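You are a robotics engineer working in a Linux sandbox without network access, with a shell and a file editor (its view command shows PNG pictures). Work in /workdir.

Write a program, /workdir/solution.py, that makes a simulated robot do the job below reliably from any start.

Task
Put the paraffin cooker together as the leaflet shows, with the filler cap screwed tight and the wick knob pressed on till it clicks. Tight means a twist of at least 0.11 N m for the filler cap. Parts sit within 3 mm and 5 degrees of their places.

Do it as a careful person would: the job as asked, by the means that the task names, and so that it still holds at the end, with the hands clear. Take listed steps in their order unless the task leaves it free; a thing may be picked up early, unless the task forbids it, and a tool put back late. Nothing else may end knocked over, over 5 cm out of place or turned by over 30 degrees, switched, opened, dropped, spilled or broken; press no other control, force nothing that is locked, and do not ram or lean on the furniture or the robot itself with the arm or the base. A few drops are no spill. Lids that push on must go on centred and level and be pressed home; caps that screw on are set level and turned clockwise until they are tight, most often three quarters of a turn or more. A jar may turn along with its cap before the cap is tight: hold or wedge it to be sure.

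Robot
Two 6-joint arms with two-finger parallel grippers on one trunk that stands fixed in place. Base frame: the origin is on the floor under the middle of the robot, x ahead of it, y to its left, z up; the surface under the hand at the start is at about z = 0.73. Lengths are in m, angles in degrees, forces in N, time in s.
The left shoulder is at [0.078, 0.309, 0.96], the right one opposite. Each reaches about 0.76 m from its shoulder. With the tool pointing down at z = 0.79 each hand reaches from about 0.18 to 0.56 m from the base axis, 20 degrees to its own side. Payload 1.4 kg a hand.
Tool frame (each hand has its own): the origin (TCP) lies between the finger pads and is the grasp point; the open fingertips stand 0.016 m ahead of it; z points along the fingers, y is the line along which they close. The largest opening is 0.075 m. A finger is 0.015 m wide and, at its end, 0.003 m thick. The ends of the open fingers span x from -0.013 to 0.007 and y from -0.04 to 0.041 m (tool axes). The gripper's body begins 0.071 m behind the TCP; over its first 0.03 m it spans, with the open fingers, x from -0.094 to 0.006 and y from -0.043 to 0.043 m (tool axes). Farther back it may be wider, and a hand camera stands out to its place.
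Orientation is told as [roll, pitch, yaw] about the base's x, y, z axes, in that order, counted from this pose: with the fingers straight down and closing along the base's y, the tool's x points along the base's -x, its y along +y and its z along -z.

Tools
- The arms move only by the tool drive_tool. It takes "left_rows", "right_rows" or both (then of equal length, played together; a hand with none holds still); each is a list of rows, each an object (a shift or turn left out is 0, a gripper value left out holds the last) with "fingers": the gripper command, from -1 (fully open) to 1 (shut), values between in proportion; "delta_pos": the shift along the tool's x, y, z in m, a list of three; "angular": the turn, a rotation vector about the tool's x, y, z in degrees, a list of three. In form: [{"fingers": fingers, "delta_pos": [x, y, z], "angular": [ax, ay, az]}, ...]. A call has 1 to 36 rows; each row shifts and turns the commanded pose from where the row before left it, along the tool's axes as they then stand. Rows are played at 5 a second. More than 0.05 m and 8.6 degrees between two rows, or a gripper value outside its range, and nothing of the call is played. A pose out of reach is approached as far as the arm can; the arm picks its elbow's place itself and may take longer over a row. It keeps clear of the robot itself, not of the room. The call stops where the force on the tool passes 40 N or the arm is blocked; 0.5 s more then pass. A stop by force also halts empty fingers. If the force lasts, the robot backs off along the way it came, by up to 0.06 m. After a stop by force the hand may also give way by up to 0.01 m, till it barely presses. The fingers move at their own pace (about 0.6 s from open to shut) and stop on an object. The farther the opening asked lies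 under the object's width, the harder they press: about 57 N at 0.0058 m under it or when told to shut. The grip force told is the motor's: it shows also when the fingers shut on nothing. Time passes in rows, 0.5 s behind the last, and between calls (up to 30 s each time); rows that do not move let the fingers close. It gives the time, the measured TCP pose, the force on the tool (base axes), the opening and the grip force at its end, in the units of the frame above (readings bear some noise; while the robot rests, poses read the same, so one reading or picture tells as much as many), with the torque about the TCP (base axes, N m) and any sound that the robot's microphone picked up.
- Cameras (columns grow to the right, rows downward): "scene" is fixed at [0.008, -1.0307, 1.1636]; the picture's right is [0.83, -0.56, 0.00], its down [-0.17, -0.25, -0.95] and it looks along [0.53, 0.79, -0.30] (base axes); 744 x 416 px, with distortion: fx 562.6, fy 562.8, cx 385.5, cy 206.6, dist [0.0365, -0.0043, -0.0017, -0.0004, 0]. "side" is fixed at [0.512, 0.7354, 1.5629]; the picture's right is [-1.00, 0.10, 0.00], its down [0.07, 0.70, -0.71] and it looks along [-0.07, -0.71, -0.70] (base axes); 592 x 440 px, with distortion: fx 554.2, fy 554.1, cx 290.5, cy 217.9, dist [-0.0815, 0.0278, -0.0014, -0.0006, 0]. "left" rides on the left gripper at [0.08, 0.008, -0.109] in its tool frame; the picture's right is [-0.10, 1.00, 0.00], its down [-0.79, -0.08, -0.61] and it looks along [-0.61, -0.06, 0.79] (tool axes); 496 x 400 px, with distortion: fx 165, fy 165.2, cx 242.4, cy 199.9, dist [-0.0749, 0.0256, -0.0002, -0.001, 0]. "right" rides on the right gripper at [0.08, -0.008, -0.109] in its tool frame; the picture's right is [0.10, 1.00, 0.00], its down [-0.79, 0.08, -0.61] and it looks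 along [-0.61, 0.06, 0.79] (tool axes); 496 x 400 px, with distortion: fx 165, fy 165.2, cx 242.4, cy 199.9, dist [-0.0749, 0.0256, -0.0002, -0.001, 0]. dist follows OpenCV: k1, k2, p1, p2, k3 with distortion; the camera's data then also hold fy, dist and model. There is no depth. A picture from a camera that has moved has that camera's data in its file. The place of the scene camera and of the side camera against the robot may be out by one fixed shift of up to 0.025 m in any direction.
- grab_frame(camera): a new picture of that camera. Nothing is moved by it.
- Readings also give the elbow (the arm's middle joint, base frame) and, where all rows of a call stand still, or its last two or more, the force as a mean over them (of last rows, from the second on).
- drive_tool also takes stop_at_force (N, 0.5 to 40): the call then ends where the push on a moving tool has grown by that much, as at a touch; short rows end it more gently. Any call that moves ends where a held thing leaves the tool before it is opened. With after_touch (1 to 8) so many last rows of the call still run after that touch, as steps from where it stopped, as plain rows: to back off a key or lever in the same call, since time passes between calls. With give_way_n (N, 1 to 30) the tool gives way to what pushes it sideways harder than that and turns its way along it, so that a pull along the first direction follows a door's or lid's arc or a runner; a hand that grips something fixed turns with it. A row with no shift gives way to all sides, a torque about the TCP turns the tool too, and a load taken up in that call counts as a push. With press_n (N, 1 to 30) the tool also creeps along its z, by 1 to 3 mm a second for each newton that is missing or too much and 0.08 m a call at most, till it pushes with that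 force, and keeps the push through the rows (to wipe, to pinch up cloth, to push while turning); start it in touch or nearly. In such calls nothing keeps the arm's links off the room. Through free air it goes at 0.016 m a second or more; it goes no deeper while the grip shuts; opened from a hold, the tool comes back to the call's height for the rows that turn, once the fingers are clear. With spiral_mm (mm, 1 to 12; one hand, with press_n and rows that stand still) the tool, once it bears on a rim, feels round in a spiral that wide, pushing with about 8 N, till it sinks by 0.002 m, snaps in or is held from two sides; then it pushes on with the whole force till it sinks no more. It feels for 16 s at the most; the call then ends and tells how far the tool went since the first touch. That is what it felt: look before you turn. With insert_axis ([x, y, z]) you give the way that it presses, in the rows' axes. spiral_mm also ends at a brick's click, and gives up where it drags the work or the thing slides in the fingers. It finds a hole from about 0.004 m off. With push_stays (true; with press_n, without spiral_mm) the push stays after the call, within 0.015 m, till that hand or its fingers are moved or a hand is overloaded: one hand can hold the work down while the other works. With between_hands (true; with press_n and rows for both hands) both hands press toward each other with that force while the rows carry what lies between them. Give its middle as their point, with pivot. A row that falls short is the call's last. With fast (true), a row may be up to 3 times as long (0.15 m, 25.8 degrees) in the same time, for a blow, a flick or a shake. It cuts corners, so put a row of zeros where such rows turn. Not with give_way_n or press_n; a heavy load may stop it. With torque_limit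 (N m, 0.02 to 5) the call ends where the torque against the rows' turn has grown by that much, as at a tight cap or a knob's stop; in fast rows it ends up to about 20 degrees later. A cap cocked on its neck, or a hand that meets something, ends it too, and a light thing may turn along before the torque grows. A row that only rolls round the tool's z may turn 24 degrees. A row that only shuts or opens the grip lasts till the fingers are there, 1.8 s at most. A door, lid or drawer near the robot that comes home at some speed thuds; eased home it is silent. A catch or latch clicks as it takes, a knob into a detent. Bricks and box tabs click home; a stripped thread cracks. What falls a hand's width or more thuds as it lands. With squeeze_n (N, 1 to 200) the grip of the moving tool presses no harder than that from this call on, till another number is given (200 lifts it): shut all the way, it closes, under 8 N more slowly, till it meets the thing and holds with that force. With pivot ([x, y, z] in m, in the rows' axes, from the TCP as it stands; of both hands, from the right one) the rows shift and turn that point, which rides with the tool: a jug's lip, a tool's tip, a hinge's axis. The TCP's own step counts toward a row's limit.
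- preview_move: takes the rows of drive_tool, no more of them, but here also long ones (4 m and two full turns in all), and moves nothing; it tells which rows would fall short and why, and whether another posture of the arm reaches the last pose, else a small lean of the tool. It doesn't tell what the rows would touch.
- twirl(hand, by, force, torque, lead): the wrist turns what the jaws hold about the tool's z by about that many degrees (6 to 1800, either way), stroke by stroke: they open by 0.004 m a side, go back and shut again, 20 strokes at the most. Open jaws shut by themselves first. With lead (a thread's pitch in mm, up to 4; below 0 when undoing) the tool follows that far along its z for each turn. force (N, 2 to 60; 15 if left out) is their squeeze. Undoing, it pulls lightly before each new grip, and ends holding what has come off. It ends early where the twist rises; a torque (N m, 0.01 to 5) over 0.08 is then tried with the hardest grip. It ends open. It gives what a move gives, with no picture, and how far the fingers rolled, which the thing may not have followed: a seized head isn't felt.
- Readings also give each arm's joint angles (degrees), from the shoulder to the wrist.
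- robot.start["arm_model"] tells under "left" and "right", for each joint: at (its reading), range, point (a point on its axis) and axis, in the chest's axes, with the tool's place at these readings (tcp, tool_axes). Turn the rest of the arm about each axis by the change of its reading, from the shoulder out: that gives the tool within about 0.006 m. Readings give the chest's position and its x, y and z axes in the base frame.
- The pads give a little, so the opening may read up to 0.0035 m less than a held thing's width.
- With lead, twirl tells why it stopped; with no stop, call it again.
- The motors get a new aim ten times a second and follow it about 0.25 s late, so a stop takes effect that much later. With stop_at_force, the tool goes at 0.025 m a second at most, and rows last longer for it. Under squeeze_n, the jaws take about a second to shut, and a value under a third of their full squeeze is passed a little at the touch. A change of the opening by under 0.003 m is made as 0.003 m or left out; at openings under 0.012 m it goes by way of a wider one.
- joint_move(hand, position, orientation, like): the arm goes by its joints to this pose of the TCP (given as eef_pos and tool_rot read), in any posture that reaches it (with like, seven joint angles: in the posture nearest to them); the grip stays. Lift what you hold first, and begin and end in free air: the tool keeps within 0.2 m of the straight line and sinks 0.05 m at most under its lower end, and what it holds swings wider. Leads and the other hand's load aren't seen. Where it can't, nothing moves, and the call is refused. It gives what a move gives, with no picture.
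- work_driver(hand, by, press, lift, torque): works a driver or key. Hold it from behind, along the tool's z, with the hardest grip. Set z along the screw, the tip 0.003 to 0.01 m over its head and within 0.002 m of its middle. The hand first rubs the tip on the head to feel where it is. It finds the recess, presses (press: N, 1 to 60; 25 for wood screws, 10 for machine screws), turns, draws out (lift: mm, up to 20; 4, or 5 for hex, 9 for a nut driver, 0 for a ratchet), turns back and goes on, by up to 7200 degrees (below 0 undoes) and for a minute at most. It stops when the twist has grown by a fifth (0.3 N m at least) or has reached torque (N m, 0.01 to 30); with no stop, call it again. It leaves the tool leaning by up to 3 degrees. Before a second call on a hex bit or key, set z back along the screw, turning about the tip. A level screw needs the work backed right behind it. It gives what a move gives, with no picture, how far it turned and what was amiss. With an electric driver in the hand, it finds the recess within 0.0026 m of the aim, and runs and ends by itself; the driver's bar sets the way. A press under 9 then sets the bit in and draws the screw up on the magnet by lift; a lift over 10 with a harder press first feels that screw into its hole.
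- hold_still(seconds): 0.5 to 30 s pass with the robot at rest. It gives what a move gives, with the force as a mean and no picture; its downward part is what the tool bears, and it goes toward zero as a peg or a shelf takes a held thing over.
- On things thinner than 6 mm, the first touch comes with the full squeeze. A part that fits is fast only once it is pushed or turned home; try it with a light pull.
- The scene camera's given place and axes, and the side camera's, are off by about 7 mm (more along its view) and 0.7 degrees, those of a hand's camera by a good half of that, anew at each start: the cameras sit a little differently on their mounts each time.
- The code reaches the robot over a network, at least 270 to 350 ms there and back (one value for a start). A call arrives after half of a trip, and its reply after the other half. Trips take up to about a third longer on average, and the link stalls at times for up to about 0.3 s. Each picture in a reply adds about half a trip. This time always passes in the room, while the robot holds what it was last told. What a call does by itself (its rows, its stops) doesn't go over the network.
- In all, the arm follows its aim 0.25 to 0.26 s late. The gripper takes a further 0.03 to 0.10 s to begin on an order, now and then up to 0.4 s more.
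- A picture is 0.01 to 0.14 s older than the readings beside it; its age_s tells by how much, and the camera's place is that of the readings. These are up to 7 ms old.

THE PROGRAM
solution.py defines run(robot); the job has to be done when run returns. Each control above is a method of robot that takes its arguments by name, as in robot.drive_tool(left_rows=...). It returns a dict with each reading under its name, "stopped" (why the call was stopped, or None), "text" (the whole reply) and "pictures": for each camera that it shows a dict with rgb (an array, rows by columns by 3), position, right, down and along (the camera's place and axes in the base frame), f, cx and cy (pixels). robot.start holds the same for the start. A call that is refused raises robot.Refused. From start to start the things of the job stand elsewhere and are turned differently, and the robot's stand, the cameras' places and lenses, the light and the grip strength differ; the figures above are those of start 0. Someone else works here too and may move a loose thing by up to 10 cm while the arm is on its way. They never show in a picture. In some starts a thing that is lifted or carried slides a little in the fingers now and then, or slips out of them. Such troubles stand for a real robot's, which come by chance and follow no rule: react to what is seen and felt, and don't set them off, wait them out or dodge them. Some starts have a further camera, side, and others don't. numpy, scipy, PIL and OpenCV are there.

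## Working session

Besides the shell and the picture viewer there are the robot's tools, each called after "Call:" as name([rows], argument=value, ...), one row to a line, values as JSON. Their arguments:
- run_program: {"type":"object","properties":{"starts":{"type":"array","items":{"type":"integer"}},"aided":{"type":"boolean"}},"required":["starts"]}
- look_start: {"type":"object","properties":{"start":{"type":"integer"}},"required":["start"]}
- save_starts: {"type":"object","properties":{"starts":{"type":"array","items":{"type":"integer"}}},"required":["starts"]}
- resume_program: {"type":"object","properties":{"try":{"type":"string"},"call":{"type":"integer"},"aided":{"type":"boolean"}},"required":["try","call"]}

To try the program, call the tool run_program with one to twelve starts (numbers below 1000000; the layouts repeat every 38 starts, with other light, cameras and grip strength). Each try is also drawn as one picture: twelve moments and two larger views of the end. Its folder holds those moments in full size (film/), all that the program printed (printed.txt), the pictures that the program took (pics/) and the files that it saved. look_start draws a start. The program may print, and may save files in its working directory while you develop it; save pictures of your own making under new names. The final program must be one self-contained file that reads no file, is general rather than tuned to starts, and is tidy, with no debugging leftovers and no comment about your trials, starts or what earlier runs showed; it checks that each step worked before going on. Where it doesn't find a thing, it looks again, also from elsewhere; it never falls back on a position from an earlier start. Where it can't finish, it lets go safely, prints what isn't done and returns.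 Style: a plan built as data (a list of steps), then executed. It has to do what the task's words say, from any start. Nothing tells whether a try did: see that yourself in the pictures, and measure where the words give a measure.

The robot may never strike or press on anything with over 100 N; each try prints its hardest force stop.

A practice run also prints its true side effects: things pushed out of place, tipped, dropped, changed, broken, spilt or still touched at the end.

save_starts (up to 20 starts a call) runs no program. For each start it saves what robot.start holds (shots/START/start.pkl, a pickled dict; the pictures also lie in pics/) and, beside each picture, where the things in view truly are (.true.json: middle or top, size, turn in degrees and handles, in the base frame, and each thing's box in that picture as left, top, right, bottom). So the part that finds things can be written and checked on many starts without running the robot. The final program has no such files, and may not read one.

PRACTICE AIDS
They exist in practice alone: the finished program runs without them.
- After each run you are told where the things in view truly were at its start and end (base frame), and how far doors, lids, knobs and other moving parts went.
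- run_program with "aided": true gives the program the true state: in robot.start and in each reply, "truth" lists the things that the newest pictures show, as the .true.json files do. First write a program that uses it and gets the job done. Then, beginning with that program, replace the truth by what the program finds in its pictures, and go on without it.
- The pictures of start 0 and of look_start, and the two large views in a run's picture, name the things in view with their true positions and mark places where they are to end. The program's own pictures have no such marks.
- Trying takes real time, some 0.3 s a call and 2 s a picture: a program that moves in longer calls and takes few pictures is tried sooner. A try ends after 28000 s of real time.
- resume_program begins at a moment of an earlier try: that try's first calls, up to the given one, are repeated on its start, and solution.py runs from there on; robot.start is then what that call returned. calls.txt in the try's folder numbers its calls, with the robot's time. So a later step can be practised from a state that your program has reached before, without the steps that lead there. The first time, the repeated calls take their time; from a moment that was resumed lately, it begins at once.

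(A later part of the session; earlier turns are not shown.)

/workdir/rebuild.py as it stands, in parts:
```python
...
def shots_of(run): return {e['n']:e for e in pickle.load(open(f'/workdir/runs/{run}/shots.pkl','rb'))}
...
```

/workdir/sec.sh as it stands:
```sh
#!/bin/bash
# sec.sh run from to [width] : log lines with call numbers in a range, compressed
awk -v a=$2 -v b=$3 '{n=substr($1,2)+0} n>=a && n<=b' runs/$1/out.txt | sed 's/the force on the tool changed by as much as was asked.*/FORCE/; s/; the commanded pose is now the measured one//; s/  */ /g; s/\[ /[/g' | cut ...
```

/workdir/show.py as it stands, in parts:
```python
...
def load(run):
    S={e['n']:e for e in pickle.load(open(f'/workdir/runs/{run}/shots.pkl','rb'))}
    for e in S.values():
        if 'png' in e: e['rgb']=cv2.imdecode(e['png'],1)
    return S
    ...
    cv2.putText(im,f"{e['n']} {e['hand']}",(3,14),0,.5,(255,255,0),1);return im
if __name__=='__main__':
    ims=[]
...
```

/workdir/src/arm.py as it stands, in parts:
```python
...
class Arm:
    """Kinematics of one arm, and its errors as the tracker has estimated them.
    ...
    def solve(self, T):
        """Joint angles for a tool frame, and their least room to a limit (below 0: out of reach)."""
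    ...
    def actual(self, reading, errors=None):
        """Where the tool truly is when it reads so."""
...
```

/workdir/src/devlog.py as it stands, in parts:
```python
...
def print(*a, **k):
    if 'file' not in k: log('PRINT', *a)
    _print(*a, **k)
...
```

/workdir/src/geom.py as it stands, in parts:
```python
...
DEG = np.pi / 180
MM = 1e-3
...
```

View /workdir/v/b.png

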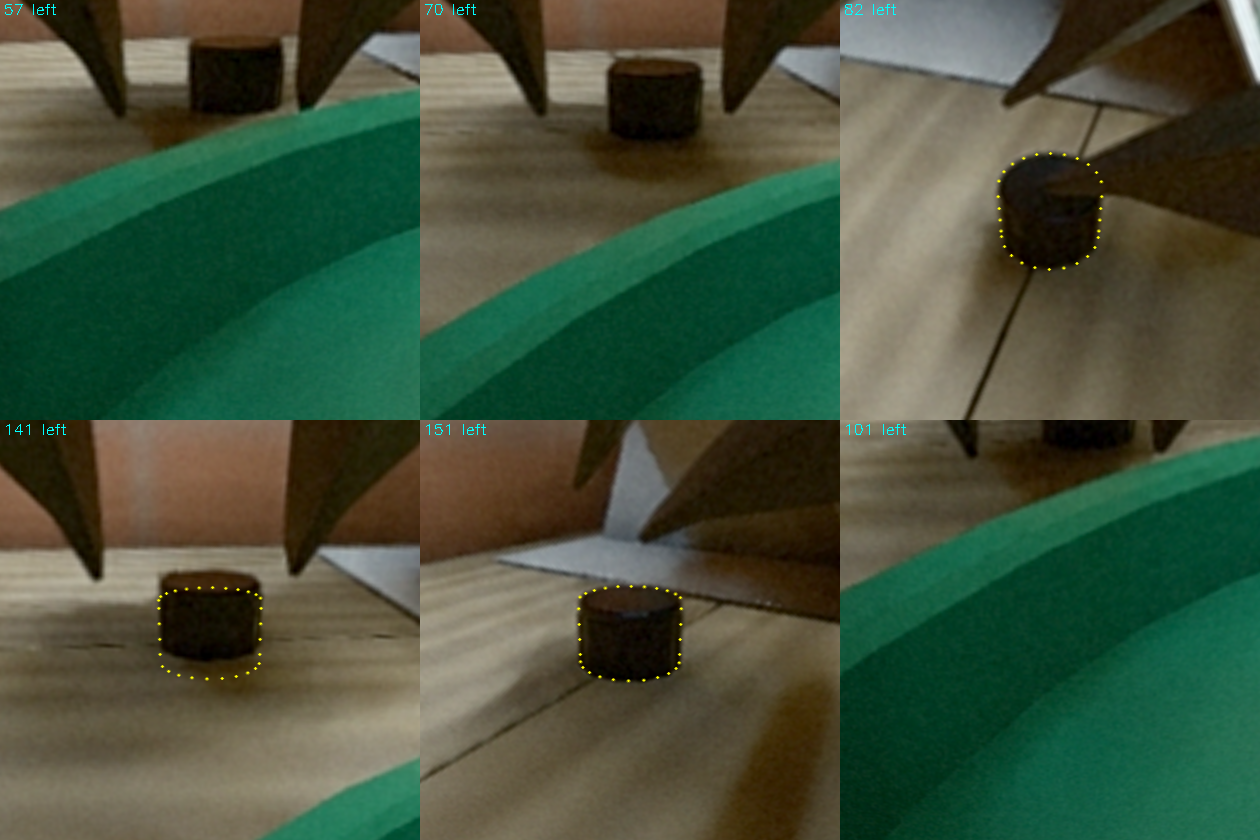

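View /workdir/v/a.png

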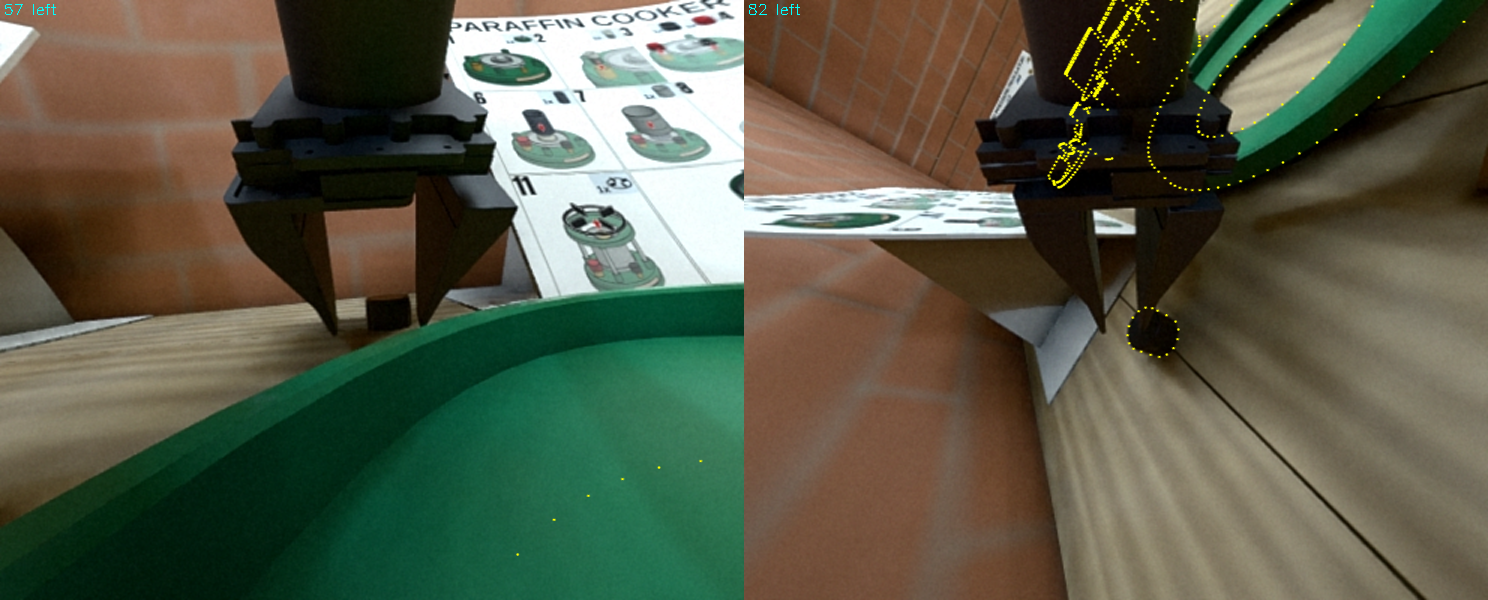

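```bash
cd /workdir && export OMP_NUM_THREADS=1; cat > t36.py <<'E'
import sys; sys.argv=['x']
src=open('show.py').read(); exec(src[:src.index("if __name__")])
S=load('013_start43'); a=Arm('left')
for n in (57,70,82,101,113,141,151):
    e=S[n]; a.errors=e['errors']; T=a.actual(e['reading']); q,room=a.solve(e['reading'])
    print(n,'read',e['reading'][:3,3]/MM,'tool',T[:3,3]/MM,'cam',e['cam'][:3,3]/MM,'lean',round(np.degrees(np.arccos(-T[2,2])),1),'q',q/DEG,'err',a.errors[:6]/DEG,a.errors[6:9]/MM, a.errors[12:16]/DEG)
print([ (t['name'],t['centre']) for t in S[57]['truth']])
E
python3 t36.py; sed -n 1,2p runs/013_start43/out.txt | cut -c1-600; ls runs/013_start43; sed -n 55,60p runs/013_start43/calls.txt | cut -c1-300; cat rebuild.py | head -40
```

```text
57 read [731.4 128.3 798.7] tool [733.5 132.  780. ] cam [599.3 140.3 791.8] lean 48.8 q [-16.5  78.   34.6  14.4  12.4 -12.8] err [-0.1  0.   1.   4.3 -0.1  1.6] [20.  -1.7 -0.4] [0.1 0.1 0.1 0.3]
70 read [728.6 127.5 799.5] tool [730.7 131.3 781. ] cam [596.6 140.3 794.3] lean 48.2 q [-16.6  77.4  35.2  15.   12.2 -12.7] err [-0.1  0.   1.   4.3 -0.1  1.6] [20.  -1.7 -0.4] [0.1 0.1 0.1 0.3]
82 read [721.3 137.1 797.3] tool [725.6 138.6 777.6] cam [699.7 245.1 856.1] lean 48.3 q [-14.6  66.5  66.5  -5.3 -11.6  98.8] err [-0.1  0.   0.9  4.4 -0.1  1.6] [19.1 -1.9 -1.3] [0.1 0.2 0.  0.2]
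101 read [739.8 124.3 819. ] tool [742.3 128.4 799.2] cam [608.  137.7 806.1] lean 51.0 q [-16.5  78.3  30.7  15.6  12.  -12.5] err [-0.1  0.   0.9  4.4 -0.1  1.6] [19.1 -1.9 -1.3] [0.1 0.2 0.  0.2]
113 read [728.1 126.4 796.1] tool [729.7 130.9 777.5] cam [595.8 139.4 790.9] lean 48.3 q [-16.8  77.8  35.   14.8  12.7 -12.6] err [-0.1  0.   0.9  4.4 -0.1  1.6] [19.1 -1.9 -1.3] [0.1 0.2 0.  0.2]
141 read [726.5 128.3 794.6] tool [725.5 133.3 771.9] cam [591.6 142.1 786.5] lean 47.7 q [-16.5  76.9  37.1  13.8  11.8 -12.8] err [-0.   0.   1.1  4.2 -0.   1.6] [17.9 -2.5 -0.5] [ 0.1  0.4 -0.1  0.2]
151 read [726.1 129.1 804.1] tool [731.1 131.2 782.2] cam [658.3 244.3 787.7] lean 62.5 q [-13.7  67.   69.7 -23.4 -14.3  51.1] err [-0.   0.   0.8  4.4 -0.   1.6] [17.5 -2.7 -1.2] [ 0.1  0.5 -0.3  0.2]
[('cooker tank', [0.5, -0.147, 0.773]), ('wick carrier', [0.359, 0.011, 0.749]), ('inner flame tube', [0.312, -0.16, 0.772]), ('outer flame tube', [0.33, -0.361, 0.772]), ('burner jacket', [0.37, -0.469, 0.777]), ('flame spreader', [0.308, -0.269, 0.744]), ('filler strainer', [0.501, -0.071, 0.802]), ('cooker leg', [0.46, 0.235, 0.798]), ('cooker leg', [0.505, 0.235, 0.798]), ('cooker leg', [0.55, 0.235, 0.798]), ('cooker leg', [0.595, 0.235, 0.798]), ('cooker top', [0.537, 0.083, 0.744]), ('pot stand', [0.56, -0.4, 0.745]), ('filler cap', [0.343, 0.178, 0.741]), ('wick knob', [0.735, 0.133, 0.739]), ('candle pack', [0.522, 0.348, 0.748])]
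[30] STOCK t 51 real 438 tank[-1,-3,0]/-0 strai[-2,-1,0] knob[1,-1,0] cap[-2,0,0] carri[-2,-1,0] inner[-2,-1,0] outer[-1,-3,0] jacke[0,-6,0] sprea[-1,-2,0] leg1[-2,0,0] leg2[-2,0,0] leg3[-2,0,0] leg4[-2,0,0] top[-1,-1,0]/-0 stand[0,-5,0]/-0 missing [] 
    [-0.1  0.1  0.9  4.3 -0.1  1.6] [19.7 -1.5 -0.2] [ 0.  -0.5 -0. ] [0.6 0.7 0.5] | [ 0.2  1.2 -0.3  0.4 -1.5 -1.1] [-0.2 -1.8  1.8] [-0.2 -0.8  0.2] [-0.1  3.2  3. ]
calls.txt
film
film.png
out.txt
pics
printed.txt
shots.pkl
solution.py
55 123.9 s drive_tool
56 131.0 s drive_tool
57 131.3 s grab_frame
58 139.6 s drive_tool
59 141.4 s drive_tool
60 146.7 s drive_tool
"""Rebuilds a Job from a logged shot."""
import pickle,time,sys
exec(''.join(open(f'/workdir/src/{f}.py').read() for f in 'geom shape view hand parts arm track motion find scene work job'.split()))
np.set_printoptions(precision=2,suppress=True,linewidth=200)
_d=open('/workdir/dev.py').read();exec(_d[_d.index('def virtual'):_d.index('def truth')])
class Fake:
    Refused=Exception
    def __init__(s,start): s.start=pickle.load(open(f'/workdir/shots/{start}/start.pkl','rb'))
def data(e):
    T=e['told'];return dict(rgb=cv2.imdecode(e['png'],1),f=e['focal'][0],fy=e['focal'][1],cx=e['centre'][0],cy=e['centre'][1],dist=e['dist'],position=T[:3,3],right=T[:3,0],down=T[:3,1],along=T[:3,2])
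def shots_of(run): return {e['n']:e for e in pickle.load(open(f'/workdir/runs/{run}/shots.pkl','rb'))}
def rebuild(S,n,held=None,parked=True,spread=(.6,.1,.05,.5)):
    job=Job(Fake(0));e=S[n];H={h.name:h for h in job.hands};job.tracker.cov*=.01
    for x in S.values():
        if x['n']<=n:
            h=H[x['hand']];h.errors=x['errors'].copy();h.mount=inverse(x['reading'])@x['told'];h.opening=x['opening'];h.reading=h.command=h.seen_at=x['reading']
    hand=H[e['hand']];o=job.other(hand)
    if parked: o.reading=o.command=o.chain(o.rest_joints)[0]
    T={t.name:t for t in job.tracker.things}
    for name,W in e['things'].items(): job.tracker.put(T[name],None,W,spread_of(*spread))
    job.table=ConvexHull([W[:2,3] for k,W in next(x for x in S.values() if len(x['things'])>12)['things'].items() if 'leaflet' not in k and 'pack' not in k]).equations
    if held:
        p=T[held];job.tracker.reparent(p,hand);hand.held=p;hand.grip=p.kind.grips[0]
    return job,hand,T
def shot_of(job,e):
    h={h.name:h for h in job.hands}[e['hand']];h.opening=e['opening'];return Shot(h,data(e))
def overlay(job,shot,thing,W,N=420):
    cam=shot.camera;E=job.tracker.points_in_view(shot,thing,inverse(cam)@thing.world,cam)
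    return virtual(shot.picture,cam,apply(thing.world,thing.kind.middle),W,N,[(apply(thing.world,E[:,:3]),(0,255,255))],.8)
```

```bash
cd /workdir && export OMP_NUM_THREADS=1; python3 show.py 2 013_start43:-:120:70,101,113,141; ls runs/013_start43/film runs/013_start43/pics | head -40; sed -n 95,103p runs/013_start43/calls.txt
```

```text
runs/013_start43/film:
00_0s.png
01_25s.png
02_44s.png
03_94s.png
04_122s.png
05_161s.png
06_199s.png
07_249s.png
08_316s.png
09_392s.png
10_461s.png
11_555s.png

runs/013_start43/pics:
000_left.json
000_left.png
000_right.json
000_right.png
000_scene.json
000_scene.png
000_side.json
000_side.png
003_left.json
003_left.png
006_left.json
006_left.png
009_left.json
009_left.png
011_left.json
011_left.png
014_left.json
014_left.png
016_left.json
016_left.png
019_left.json
019_left.png
023_right.json
023_right.png
025_right.json
95 231.0 s drive_tool
96 231.3 s grab_frame
97 235.1 s drive_tool
98 235.4 s grab_frame
99 238.0 s drive_tool
100 241.2 s drive_tool
101 241.6 s grab_frame
102 249.1 s drive_tool
103 254.3 s drive_tool
```

View /workdir/v/a.png

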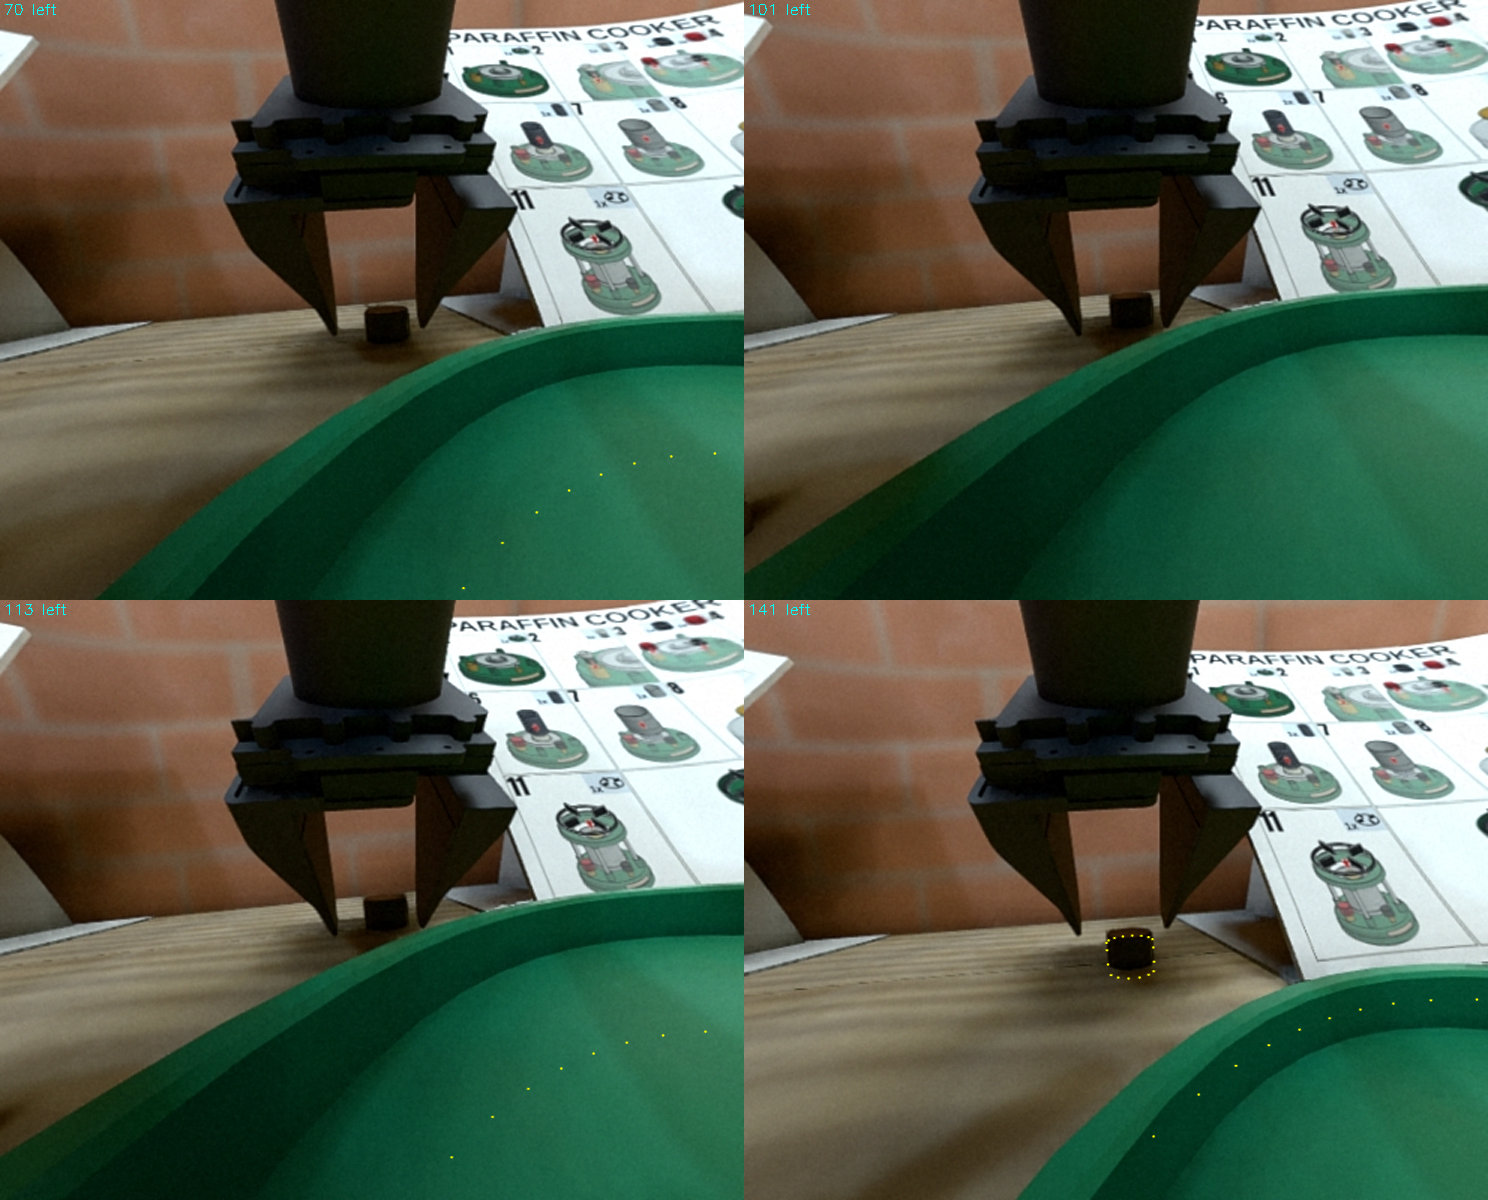

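```bash
cd /workdir && export OMP_NUM_THREADS=1; cat > t37.py <<'E'
import sys,glob; 
src=open('rebuild.py').read(); exec(src)
for d in sorted(glob.glob('runs/01[0-3]_*')):
    try: S=shots_of(d[5:])
    except Exception: continue
    o=[]
    for n,e in S.items():
        if 'reading' not in e: continue
        q=Arm(e['hand']).solve(e['reading'])[0]/DEG
        if q[2]<52: o.append(f"{n}{e['hand'][0]}:{q[1]:.0f}/{q[2]:.0f}"+('('+e['fits'][0].split('/')[1]+')' if e['fits'] else ''))
    print(d[5:],' '.join(o), 'stops' if '40 N' in open(d+'/out.txt').read() else '')
E
python3 t37.py; ./sec.sh 013_start48 50 85; cat src/x3.py
```

```text
010_start2  
010_start36  
010_start37  
010_start6  
010_start7 54l:71/48(0.71) 71l:71/48(0.72) 83l:74/41(0.19) 88l:87/21(0.68) 
010_start8 379l:50/49(0.66) 389l:50/51 
013_start42 119l:56/49(0.56) 
013_start43 57l:78/35(0.14) 70l:77/35(0.19) 101l:78/31(0.09) 113l:78/35(0.13) 141l:77/37(0.49) 167l:75/40(0.69) 171l:79/38(0.31) 181l:75/40(0.70) 184l:80/34(0.22) 212l:74/41(0.60) 215l:78/41(0.48) stops
013_start48 57l:81/29(0.72) 62l:85/27(0.63) 129l:63/35(0.64) 137l:63/41(0.66) 144l:64/40(0.67) 151l:63/40(0.67) 158l:65/38(0.68) 165l:65/38(0.67) 178l:65/31(0.67) 331l:54/46(0.52) 334l:54/49 344l:54/46(0.33) 
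013_start52  
013_start53 222l:60/48(0.63) 410r:63/48(0.67) 
013_start55  
013_start60 215l:81/33(0.60) 218l:85/32(0.32) 228l:80/36(0.56) 231l:85/31(0.30) 
013_start61 140r:62/44(0.62) 148r:62/48(0.59) 155r:63/48(0.60) 162r:63/48(0.59) 169r:62/49(0.59) 176r:62/49(0.59) 183r:62/49(0.59) 190r:62/49(0.58) 197r:62/49(0.59) 204r:62/50(0.59) 211r:62/49(0.58) 
013_start63 34l:73/46(0.29) 
013_start65  
013_start72  
013_start75  
[50] SAYS stopped in row 15 (left hand): FORCE
[50] touch [0.3 76.4 58.3] tilt [-0.1 -0.1] yaw -15 lag [0. 0. 0.] F [-1.7 1.1 -0.2] Mz 0.02 open 21.1
[50] let_go [0.3 76.4 58.3] tilt [-0.1 -0.1] yaw -15 lag [0. 0. 0.] F [-1.7 1.1 -0.2] Mz 0.02 open 21.1
[54] seen [0.69, 0.3]
[54] look 54 left tank:422/0.66/2.2 tank~:422/0.66/2.0 strai:103/0.30/0.9 strai:71/0.69/1.5
[54] TRUE filler strainer [1. 77.] 56 tilt 0 yaw 215.0 tank[2,3,0]/0
[54] == put in wick knob t 127 real 481
[54] take wick knob left lean 48 yaw 345 cost 5.4
[57] look 57 left knob:57/0.72/1.2 knob~:57/0.72/1.0
[62] look 62 left knob:63/0.63/2.1 knob~:60/0.64/0.9
[67] taken [9.2 0.1 16.6] lag [-2.7 0.1 -5.3] F [3.6 0.5 -2. ] Mz 0.02 open 27.7 knob[-1,8,7]
[67] set_down tank [-76.9 0. 0. ]
[69] look 69 left tank:372/0.66/1.6 tank~:372/0.66/1.0 knob:38/0.70/0.9 knob~:36/0.70/0.7 inner:59/0.72/0.8 outer:32/0.68/1.1 sprea:54/0.60/0.4 top:104/0.66/0.2
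[72] look 72 left tank:323/0.65/0.9 tank~:324/0.65/0.7 inner:60/0.71/0.5 outer:30/0.64/0.4 sprea:60/0.65/1.1 top:105/0.66/0.4
[77] SAYS stopped in row 6 (left hand): FORCE
[78] touch [-75.9 -0.5 72.1] tilt [-0.5 0.1] yaw 0 lag [0.9 -0.4 5.1] F [-3.2 2.2 6.8] Mz 0.00 open 27.7
[78] let_go [-75.9 -0.5 72.1] tilt [-0.5 0.1] yaw 0 lag [0.9 -0.4 5.1] F [-3.2 2.2 6.8] Mz 0.00 open 27.7
[82] seen [0.63, 0.41]
[82] look 82 left tank:381/0.64/3.7 tank~:380/0.63/1.7 knob:58/0.41/3.2 knob:57/0.63/1.2
[82] TRUE wick knob [-76. -1.] 72 tilt 0 yaw 140.0 tank[2,4,0]/1
[82] == click wick knob t 177 real 573
[84] look 84 left tank:326/0.64/1.3 tank~:327/0.64/0.7 inner:95/0.70/0.3 sprea:58/0.64/0.6 top:47/0.60/0.9

import pickle
def run(robot):
    hands = [Hand(robot, 'left'), Hand(robot, 'right')]
    rng = np.random.default_rng(1); out = []
    for k in range(400):
        hand = hands[k % 2]
        if k in (200, 201): hand.jaws(0.0)
        while True:
            yaw, lean, roll = rng.uniform(-180, 180) * DEG, rng.uniform(-30, 60) * DEG, rng.choice([0, 0, 0, 90, -90]) * DEG
            y, z = rng.uniform(-0.1, 0.4) * hand.side, rng.choice([0.745, 0.745, 0.765, 0.79])
            R = attitude(yaw, lean) @ rot_z(roll)
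            load = hand_balls(0.075)
            xs = np.arange(0.33, 0.14, -0.004)
            gaps = [OWN_STAND.clearance(np.c_[apply(frame((x, y, z), R), load[:, :3]), load[:, 3]], table=False) for x in xs]
            i = next((i for i, g in enumerate(gaps) if g < 0.025), None)
            if i is None or i == 0 or xs[i] > 0.28: continue
            xs = xs[i] - np.arange(30) * 0.002
            poses = [frame((x, y, z), R) for x in xs]
            ok = [hand.solve(T)[1] > 0 for T in poses]
            if all(ok): break
        q0, q1 = hand.joints, hand.solve(poses[0])[0]
        lead = [hand.chain(q0 + t * (q1 - q0))[0] for t in (0.33, 0.66)] + [shifted(poses[0], (0.02, 0, 0.02))]
        chain = [hand.command, *lead, *poses]
        rows = [{'delta_pos': s[:3].tolist(), 'angular': (s[3:] / DEG).tolist()} for s in (twist(inverse(a) @ b) for a, b in zip(chain, chain[1:]))]
        try:
            text = robot.preview_move(**{hand.name + '_rows': rows})['text']
        except robot.Refused as e:
            text = 'REFUSED ' + str(e)
        out.append((hand.name, R, y, z, xs, hand.opening, text))
    pickle.dump(out, open('prev.pkl', 'wb'))
```

```bash
cd /workdir && cat > solution.py <<'E'
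import numpy as np
def run(robot):
    def show(r):
        print(r.get('time'), r.get('left_eef_pos'), r.get('left_tool_rot'), r.get('left_joint angles'), r.get('left_ft_force'))
    show(robot.start); print(robot.start['text'][:600])
    for k in range(6):
        r = robot.grab_frame(camera='left'); p = r['pictures']['left']; print('pic', r.get('time'), np.round(p['position'], 4), p.get('age_s'))
    for k in range(6):
        show(robot.hold_still(seconds=0.5))
    r = robot.grab_frame(camera='left'); p = r['pictures']['left']; print('pic', r.get('time'), np.round(p['position'], 4), p.get('age_s'))
    robot.grab_frame(camera='scene')
E
```

```text
(no output)
```

Call:
resume_program(try="013_start43", call=56)

```text
start 43: the program ran to its end; ended at 142 s after 14 calls; force stops 0; side effects: none; picture: runs/014_start43/film.png
truly, at the start (base frame, m): cooker tank middle [0.5, -0.147, 0.773], turned -90.0 degrees; wick carrier middle [0.359, 0.011, 0.749], turned -23.0 degrees; inner flame tube middle [0.312, -0.16, 0.772], turned 70.0 degrees; outer flame tube middle [0.33, -0.361, 0.772], turned 103.0 degrees; burner jacket middle [0.37, -0.469, 0.777], turned 98.0 degrees; flame spreader middle [0.308, -0.269, 0.744], turned 121.0 degrees; filler strainer middle [0.308, -0.086, 0.746], turned -130.0 degrees; cooker leg middle [0.46, 0.235, 0.798], turned -90.0 degrees; cooker leg middle [0.505, 0.235, 0.798], turned -90.0 degrees; cooker leg middle [0.55, 0.235, 0.798], turned -90.0 degrees; cooker leg middle [0.595, 0.235, 0.798], turned -90.0 degrees; cooker top middle [0.537, 0.083, 0.744], turned -90.0 degrees; pot stand middle [0.56, -0.4, 0.745], turned -92.0 degrees; filler cap middle [0.343, 0.178, 0.741], turned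 -132.0 degrees; wick knob middle [0.735, 0.133, 0.739], turned -27.0 degrees; blue mailer right inner wall middle [0.407, 0.435, 0.731], turned to 0.0 degrees (shut 90.0, open 0.0)
truly, at the end (base frame, m): cooker tank middle [0.5, -0.147, 0.773], turned -90.0 degrees; wick carrier middle [0.359, 0.011, 0.749], turned -23.0 degrees; inner flame tube middle [0.312, -0.16, 0.772], turned 70.0 degrees; outer flame tube middle [0.33, -0.361, 0.772], turned 103.0 degrees; burner jacket middle [0.37, -0.469, 0.777], turned 98.0 degrees; flame spreader middle [0.308, -0.269, 0.744], turned 121.0 degrees; filler strainer middle [0.501, -0.071, 0.802], turned -174.0 degrees; cooker leg middle [0.46, 0.235, 0.798], turned -90.0 degrees; cooker leg middle [0.505, 0.235, 0.798], turned -90.0 degrees; cooker leg middle [0.55, 0.235, 0.798], turned -90.0 degrees; cooker leg middle [0.595, 0.235, 0.798], turned -90.0 degrees; cooker top middle [0.537, 0.083, 0.744], turned -90.0 degrees; pot stand middle [0.56, -0.4, 0.745], turned -92.0 degrees; filler cap middle [0.343, 0.178, 0.741], turned -132.0 degrees; wick knob middle [0.735, 0.133, 0.739], turned -27.0 degrees; cooker leaflet middle [0.771, -0.145, 0.863], turned -90.0 degrees
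truly, parts that move: blue mailer right inner wall turns from 90 (shut) to 0 (open) degrees: 0 at the start, 0 to 0 on the way, 0 at the end; blue mailer right front ear turns from 90 (shut) to 0 (open) degrees: -0 at the start, -0 to -0 on the way, -0 at the end
131.0 [0.7335, 0.1273, 0.8023] [-5.7, -54.5, 5.5] [16.5, 78.0, 0.0, 34.2, 14.1, 102.2, 12.9] [-4.7, 1.5, 1.7]
time: 131.0
left_eef_pos: [0.7335, 0.1273, 0.8023]
left_tool_rot: [-5.7, -54.5, 5.5]
left_ft_force: [-4.7, 1.5, 1.7]
left_moment: [0.0, -0.04, 0.07]
left_opening: 0.048
left_grasp_force: 0.1
left_joint angles: [16.5, 78.0, 0.0, 34.2, 14.1, 102.2, 12.9]
left_elbow: [0.3269, 0.2211, 1.0149]
right_eef_pos: [0.2602, -0.4701, 0.9995]
right_tool_rot: [0.1, -20.0, -28.6]
right_ft_force: [-0.3, 0.6, -0.8]
right_moment: [0.0, 0.04, 0.02]
right_opening: 0.032
right_grasp_force: 0.1
right_joint angles: [-41.1, -10.6, 0.0, 109.6, 61.4, 85.7, -11.8]
right_elbow: [0.0379, -0.2811, 1.2191]
left joints allow 
pic None [0.596  0.1333 0.7974] 0.042
pic None [0.5933 0.1344 0.7942] 0.047
pic None [0.5944 0.1341 0.7954] 0.052
pic None [0.5945 0.1341 0.7954] 0.038
pic None [0.5945 0.1341 0.7955] 0.053
pic None [0.5945 0.1341 0.7955] 0.049
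134.9 [0.7306, 0.1285, 0.796] [-5.0, -53.5, 5.0] [16.5, 78.5, 0.0, 34.0, 14.9, 102.2, 12.9] [-2.3, 0.8, 0.0]
136.2 [0.7307, 0.1285, 0.7961] [-5.0, -53.5, 5.0] [16.5, 78.5, 0.0, 34.0, 14.9, 102.2, 12.9] [-1.6, 0.0, 0.5]
137.5 [0.7307, 0.1285, 0.7962] [-5.0, -53.5, 5.0] [16.5, 78.5, 0.0, 33.9, 14.9, 102.2, 12.9] [-2.7, 0.6, -0.1]
138.8 [0.7308, 0.1285, 0.7963] [-5.0, -53.5, 5.0] [16.5, 78.5, 0.0, 33.9, 14.9, 102.2, 12.9] [-2.3, 1.0, 0.1]
140.1 [0.7308, 0.1285, 0.7963] [-5.1, -53.5, 5.0] [16.5, 78.5, 0.0, 33.9, 14.9, 102.2, 12.9] [-1.4, 0.3, -1.1]
141.4 [0.7308, 0.1285, 0.7964] [-5.1, -53.5, 5.1] [16.5, 78.5, 0.0, 33.9, 14.9, 102.2, 12.9] [-0.7, -0.1, -0.2]
pic None [0.5947 0.134  0.7959] 0.051
```

```bash
cd /workdir && ls runs/014_start43/pics; python3 - <<'E'
import cv2,glob,numpy as np
fs=sorted(glob.glob('/workdir/runs/014_start43/pics/*_left.png')); print(fs)
ims=[cv2.imread(f)[::-1,::-1] for f in fs]
for f,im in zip(fs,ims): pass
ims=[np.ascontiguousarray(i) for i in ims][:8]
while len(ims)<8: ims.append(ims[-1]*0)
cv2.imwrite('/workdir/v/a.png',np.vstack([np.hstack([i[100:330,60:420] for i in ims[:4]]),np.hstack([i[100:330,60:420] for i in ims[4:]])]))
E
```

```text
074_left.json
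074_left.png
075_left.json
075_left.png
076_left.json
076_left.png
077_left.json
077_left.png
078_left.json
078_left.png
079_left.json
079_left.png
087_left.json
087_left.png
088_scene.json
088_scene.png
['/workdir/runs/014_start43/pics/074_left.png', '/workdir/runs/014_start43/pics/075_left.png', '/workdir/runs/014_start43/pics/076_left.png', '/workdir/runs/014_start43/pics/077_left.png', '/workdir/runs/014_start43/pics/078_left.png', '/workdir/runs/014_start43/pics/079_left.png', '/workdir/runs/014_start43/pics/087_left.png']
```

View /workdir/v/a.png

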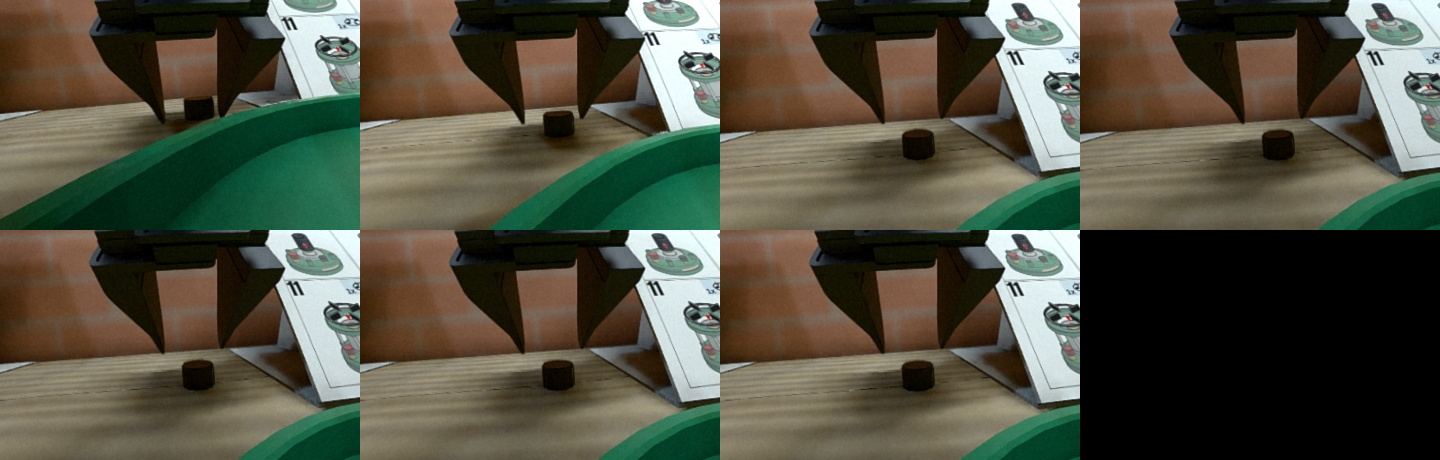

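```bash
cd /workdir && export OMP_NUM_THREADS=1; cat > t37.py <<'E'
import sys,glob; 
src=open('rebuild.py').read(); exec(src)
for d in sorted(glob.glob('runs/01[0-3]_*')):
    try: S=shots_of(d[5:])
    except Exception: continue
    o=[]
    for n,e in S.items():
        if 'reading' not in e: continue
        a=Arm(e['hand']); q=a.solve(e['reading'])[0]/DEG
        a.errors=e['errors']; T=a.actual(e['reading']); q2,room=a.solve(T)
        if q[2]<52 or q2[2]<52*DEG: o.append(f"{n}{e['hand'][0]}:{q[2]:.0f}/{q2[2]/DEG:.0f}[{a.errors[6]/MM:.0f}]"+('('+e['fits'][0].split('/')[1]+')' if e['fits'] else ''))
    print(d[5:],' '.join(o), 'stops' if '40 N' in open(d+'/out.txt').read() else '')
E
python3 t37.py; python3 -c "
import pickle
s=pickle.load(open('/workdir/shots/0/start.pkl','rb'))
print(s['arm_model']['left'])
print([k for k in s])"
```

```text
010_start2  
010_start36  
010_start37  
010_start6  
010_start7 54l:48/52[-7](0.71) 71l:48/52[-6](0.72) 83l:41/47[-7](0.19) 88l:21/33[-7](0.68) 
010_start8 379l:49/59[-20](0.66) 389l:51/61[-20] 
013_start42 119l:49/61[-29](0.56) 
013_start43 57l:35/14[20](0.14) 70l:35/14[20](0.19) 101l:31/14[19](0.09) 113l:35/14[19](0.13) 141l:37/14[18](0.49) 167l:40/14[17](0.69) 171l:38/14[17](0.31) 181l:40/14[16](0.70) 184l:34/14[16](0.22) 212l:41/17[15](0.60) 215l:41/14[15](0.48) stops
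013_start48 57l:29/14[9](0.72) 62l:27/14[9](0.63) 129l:35/29[8](0.64) 137l:41/37[8](0.66) 144l:40/35[8](0.67) 151l:40/36[8](0.67) 158l:38/33[8](0.68) 165l:38/33[8](0.67) 178l:31/19[8](0.67) 331l:46/42[8](0.52) 334l:49/46[8] 344l:46/42[8](0.33) 
013_start52  
013_start53 39l:55/48[12] 149l:55/49[12] 222l:48/43[12](0.63) 230l:54/50[12](0.58) 237l:54/51[12](0.59) 244l:54/50[12](0.59) 251l:53/50[12](0.57) 258l:54/50[12](0.56) 265l:55/51[12](0.57) 272l:55/51[12](0.56) 410r:48/50[0](0.67) 
013_start55  
013_start60 215l:33/38[-4](0.60) 218l:32/37[-4](0.32) 228l:36/40[-4](0.56) 231l:31/36[-4](0.30) 
013_start61 140r:44/47[-6](0.62) 148r:48/52[-6](0.59) 155r:48/51[-6](0.60) 162r:48/51[-6](0.59) 169r:49/51[-6](0.59) 176r:49/52[-6](0.59) 183r:49/51[-6](0.59) 190r:49/52[-6](0.58) 197r:49/51[-6](0.59) 204r:50/52[-6](0.59) 211r:49/51[-6](0.58) 
013_start63 34l:46/52[-7](0.29) 
013_start65 82l:61/42[39](0.66) 98l:61/42[39](0.30) 135l:65/48[38](0.64) 146l:66/49[38](0.32) 158l:62/44[38](0.33) 169l:59/38[38](0.29) 
013_start72  
013_start75  
{'at': [-27.74, 5.59, 0.0, 101.88, 72.39, 90.48, -27.6], 'range': [[-148.0, 173.0], [-88.0, 118.0], [0.0, 0.0], [2.0, 175.0], [-88.0, 88.0], [2.0, 178.0], [-118.0, 118.0]], 'point': [[0.06, 0.3, -0.0409], [0.0777, 0.3093, 0.0], [0.0777, 0.3093, 0.0], [0.1005, 0.3213, 0.2627], [0.3233, 0.4384, 0.2464], [0.3584, 0.4569, 0.1725], [0.3234, 0.4388, 0.1371]], 'axis': [[0.0, 0.0, -1.0], [-0.4654, 0.8851, 0.0], [0.0, 0.0, 0.0], [-0.4654, 0.8851, 0.0], [-0.4654, 0.8851, 0.0], [0.8851, 0.4654, 0.0024], [0.0018, -0.0086, 1.0]], 'slides': [False, False, False, False, False, False, False], 'tcp': [0.2791, 0.4398, 0.0062], 'tool_axes': [[-1.0, -0.0025, 0.0018], [-0.0024, 1.0, 0.0086], [-0.0018, 0.0086, -1.0]]}
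['stopped', 'text', 'time', 'left_eef_pos', 'left_tool_rot', 'left_ft_force', 'left_moment', 'left_opening', 'left_grasp_force', 'left_joint angles', 'left_elbow', 'right_eef_pos', 'right_tool_rot', 'right_ft_force', 'right_moment', 'right_opening', 'right_grasp_force', 'right_joint angles', 'right_elbow', 'chest position', 'chest axes', 'pictures', 'arm_model']
```

```bash
cd /workdir && ls shots | tr '\n' ' '; python3 -c "
import pickle,glob
for i in range(12):
    s=pickle.load(open(f'/workdir/shots/{i}/start.pkl','rb'))
    print(i,s['chest position'],s['arm_model']['left']['point'][0],s['arm_model']['right']['point'][0],s['left_eef_pos'],s['left_tool_rot'],s['right_eef_pos'])
"; for d in runs/013_* runs/010_*; do echo $d $(sed -n 1p $d/out.txt | grep -o 'tank[^ ]*') $(sed -n 2p $d/out.txt); done
```

```text
0 1 10 11 12 13 14 15 16 17 18 19 2 20 21 22 23 24 25 26 27 28 29 3 30 31 32 33 34 35 36 37 4 5 6 7 8 9 0 [-0.0002, -0.0001, 0.9601] [0.06, 0.3, -0.0409] [0.06, -0.3, -0.0409] [0.279, 0.44, 0.9661] [0.5, 0.1, 0.2] [0.3048, -0.1361, 0.9679]
1 [-0.0, -0.0001, 0.9601] [0.06, 0.3, -0.0409] [0.06, -0.3, -0.0409] [0.2904, 0.4121, 0.9918] [0.4, 0.2, 0.1] [0.3057, -0.2502, 0.9886]
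2 [0.0001, 0.0002, 0.96] [0.06, 0.3, -0.0409] [0.06, -0.3, -0.0409] [0.3464, 0.1881, 0.968] [-0.3, 0.1, -0.2] [0.3185, -0.1, 0.968]
3 [-0.0001, -0.0, 0.9601] [0.06, 0.3, -0.0409] [0.06, -0.3, -0.0409] [0.2817, 0.4318, 0.9939] [0.6, -0.1, 0.3] [0.3605, -0.2242, 0.9689]
4 [-0.0, 0.0, 0.9601] [0.06, 0.3, -0.0409] [0.06, -0.3, -0.0409] [0.3143, 0.3558, 0.9664] [0.6, 0.0, 0.3] [0.3024, -0.3306, 0.9948]
5 [-0.0, 0.0, 0.96] [0.06, 0.3, -0.0409] [0.06, -0.3, -0.0409] [0.3006, 0.3918, 0.9665] [0.4, 0.3, 0.0] [0.315, -0.239, 0.9677]
6 [0.0, 0.0, 0.9601] [0.06, 0.3, -0.0409] [0.06, -0.3, -0.0409] [0.2977, 0.3997, 0.9649] [0.5, 0.1, 0.1] [0.2881, -0.2708, 0.9881]
7 [0.0002, -0.0001, 0.96] [0.06, 0.3, -0.0409] [0.06, -0.3, -0.0409] [0.261, 0.4574, 1.0247] [0.5, 0.0, 0.2] [0.3006, -0.1457, 0.9677]
8 [-0.0, 0.0001, 0.96] [0.06, 0.3, -0.0409] [0.06, -0.3, -0.0409] [0.264, 0.4613, 0.9986] [0.6, 0.0, 0.2] [0.3057, -0.136, 1.0071]
9 [0.0, 0.0, 0.9601] [0.06, 0.3, -0.0409] [0.06, -0.3, -0.0409] [0.2849, 0.1742, 1.0313] [0.0, 0.1, -0.1] [0.3111, -0.1217, 0.9679]
10 [0.0001, -0.0, 0.9598] [0.06, 0.3, -0.0409] [0.06, -0.3, -0.0409] [0.2835, 0.4318, 0.9663] [0.3, 0.2, 0.1] [0.3315, -0.2145, 0.9678]
11 [-0.0001, 0.0, 0.9599] [0.06, 0.3, -0.0409] [0.06, -0.3, -0.0409] [0.2939, 0.4076, 0.9655] [0.5, 0.1, 0.1] [0.2989, -0.2584, 0.9677]
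runs/013_start42 tank[-2,12,0]/1 [ 1.2 0.2 -0.4 -3.7 -1.9 2.1] [-28.5 4.5 -0.5] [ 0.2 -0.7 0.8] [ 0.8 0.3 -1.5] | [ 0.4 0.9 -0.2 -2.2 1.2 0.5] [-9.2 3.1 -0.4] [-0.2 -1. 0.4] [-1. 0.1 -6.5]
runs/013_start43 tank[-1,-3,0]/-0 [-0.1 0.1 0.9 4.3 -0.1 1.6] [19.7 -1.5 -0.2] [ 0. -0.5 -0. ] [0.6 0.7 0.5] | [ 0.2 1.2 -0.3 0.4 -1.5 -1.1] [-0.2 -1.8 1.8] [-0.2 -0.8 0.2] [-0.1 3.2 3. ]
runs/013_start48 tank[3,3,0]/1 [ 0.5 -0.4 0.8 2.4 0. -0.3] [10.4 -1.1 0.2] [ 0.5 -0.5 0.2] [1.6 5.9 9.5] | [ 0.1 1.4 -0.2 0.7 1.1 -0.1] [ 6.4 -3.1 4.2] [-0. -0.7 0.1] [ 3.6 -1.5 -2.7]
runs/013_start52 tank[0,-1,0]/-1 [-0.3 0.3 0.3 1.6 0.3 -0.5] [11. 4.1 0. ] [ 0.2 -0.8 -0.3] [-1.2 -2.9 -3.9] | [-0.4 1.3 0. 0.3 0.3 0.6] [-1.8 1.5 4.8] [-0.3 -0.8 -0.2] [-3.5 -3.3 -1.1]
runs/013_start53 [58] found [ 0.7 -0.1 0.7] cap[-2,-2,0]
runs/013_start55 tank[-5,3,0]/0 [ 0.3 0.1 -0.6 -1.1 -0.6 -2. ] [-14. 4.3 0.1] [ 0.1 -0.3 0.2] [ 2.5 0.8 -7.5] | [0.1 1. 0. 1.1 0.2 3.1] [ 2. -3.3 0.4] [-0.1 -0.8 0.1] [ 0.5 -3.2 -8.1]
runs/013_start60 tank[-4,-1,0]/0 [-0.2 -0.1 0.2 -0.3 1.5 -2. ] [-4.7 -0.9 1.4] [-0.1 -0.4 -0.2] [ 1. 0.3 -5.2] | [ 0.2 1.5 0.5 0.8 -2.6 -4.5] [1.3 2. 2.1] [ 0.1 -1.4 0.4] [-0.5 0.3 1.5]
runs/013_start61 tank[-5,-1,0]/0 [-0.5 -0.8 0.8 -0.2 1.7 -2.4] [-0.1 1.9 -0.4] [ 0.1 -0.2 -0.2] [-0.5 -6.1 -4.2] | [-0.1 1.8 0. -0.2 -2.1 -0.3] [-7. 3.6 0.7] [ 0.1 -1.6 0.2] [-1.7 0.6 -1.7]
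runs/013_start63 tank[-1,4,0]/0 [ 0.5 0. 0.6 -1.2 -0.4 2.8] [-7.1 -0.8 -0.3] [ 0.1 -0.9 0.2] [ 0. -2. 8.4] | [-0.3 1.2 0.8 1.3 1.1 -2.2] [8.5 2.8 1.6] [-0.3 -1.5 0.2] [-0.3 1.9 1.3]
runs/013_start65 tank[10,-7,0]/-1 [-0.4 -0.9 1.4 6. 0.1 -5. ] [39.6 4.1 -1.8] [ 0.6 0. -0.3] [-2.3 -1.5 2.8] | [-0.4 1.8 0. -2.1 0.5 4.9] [-2.4 -7.9 0.5] [-0.3 -2. -0.3] [-0.3 -2.4 6. ]
runs/013_start72 tank[-2,2,0]/0 [ 0.1 0. -0.4 -2.7 0.5 1.4] [-16.1 -0.8 0.2] [ 0. -0.3 0.1] [ -0.4 0.8 -12.3] | [-0.3 1.2 0.2 0.5 0.9 0.8] [ 1.5 -2.4 0. ] [-0.1 -1.4 0.2] [ 2.8 1.2 -5. ]
runs/013_start75 tank[-5,-2,0]/0 [ 0.6 0.7 0.4 1.5 -1.5 -0.9] [-0.2 -0.1 0.3] [ 0. -1.3 0.3] [-3.1 0. -2.5] | [-0.1 0.9 0.1 -2.4 0.2 0.7] [-13.8 -1.6 0.8] [-0.2 -1.2 0.1] [1.1 3.4 1.9]
runs/010_start2 tank[-5,1,0]/0 [ 0.1 -0.1 0.4 -0.7 0.1 -1.8] [-7.3 1. 0.1] [ 0.1 -0.7 0.1] [ 4.6 1.3 -7.4] | [-0.3 1.2 0.4 0.8 0.8 0.6] [ 0.1 -1.2 0.5] [ 0. -1.4 0. ] [-2.6 2.1 -7.5]
runs/010_start36 tank[-9,-1,0]/-1 [-0.3 1. 0.1 -2.1 1.8 -0.9] [-16.6 -0.9 0.2] [-0.1 -1.6 -0.2] [0.3 1.1 1.1] | [-0.2 1.2 0.1 3.5 -1.3 -1.7] [ 5.4 1.3 -1.3] [-0.1 -1. 0.3] [ 1. 2.6 -1.2]
runs/010_start37 tank[-5,-4,0]/-0 [ 0.3 0.9 0.6 1.3 -1.5 -1. ] [ 3.4 -1. 0.8] [ 0. -1.4 0.2] [3. 1.8 2.5] | [-0.3 1. -0.2 -2.3 0.1 0.9] [-14.7 -3. 0.2] [-0.3 -1. -0.1] [1.1 4.4 8.4]
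runs/010_start6 tank[-2,-4,0]/-1 [-0.6 0.7 0.8 0.5 0.8 0.1] [ 9.7 -0.6 -1. ] [-0.1 -1.3 -0.5] [-0. 0.5 5.1] | [-0.5 1. 0.2 3. -0.5 -3.5] [ 7.3 1.4 -2.2] [-0. -1.4 -0.2] [-3.8 1.9 -8.6]
runs/010_start7 tank[-3,-1,0]/-0 [-0.2 -0.2 0.5 -1.5 0.7 -2.1] [-7.2 1.3 0.1] [ 0.1 -0.7 -0.1] [ 1.2 -0.1 3. ] | [ 0.3 1.7 -0.4 -0.2 -2. 1.6] [-6.1 -1.3 1.7] [ 0.2 -1.2 0.2] [ 2. 1.3 -4.7]
runs/010_start8 tank[-5,1,0]/-0 [ 0.4 0.2 -0.2 -3.1 -0.7 -5.2] [-20.4 2.7 -0.5] [ 0.2 -0.9 0.3] [ 1.8 1.6 -2.3] | [-0.2 1.8 0.5 -0.1 0.8 -0.5] [-1.2 -1.8 2.4] [ 0. -1.7 0. ] [-0.8 0.1 3.8]
```

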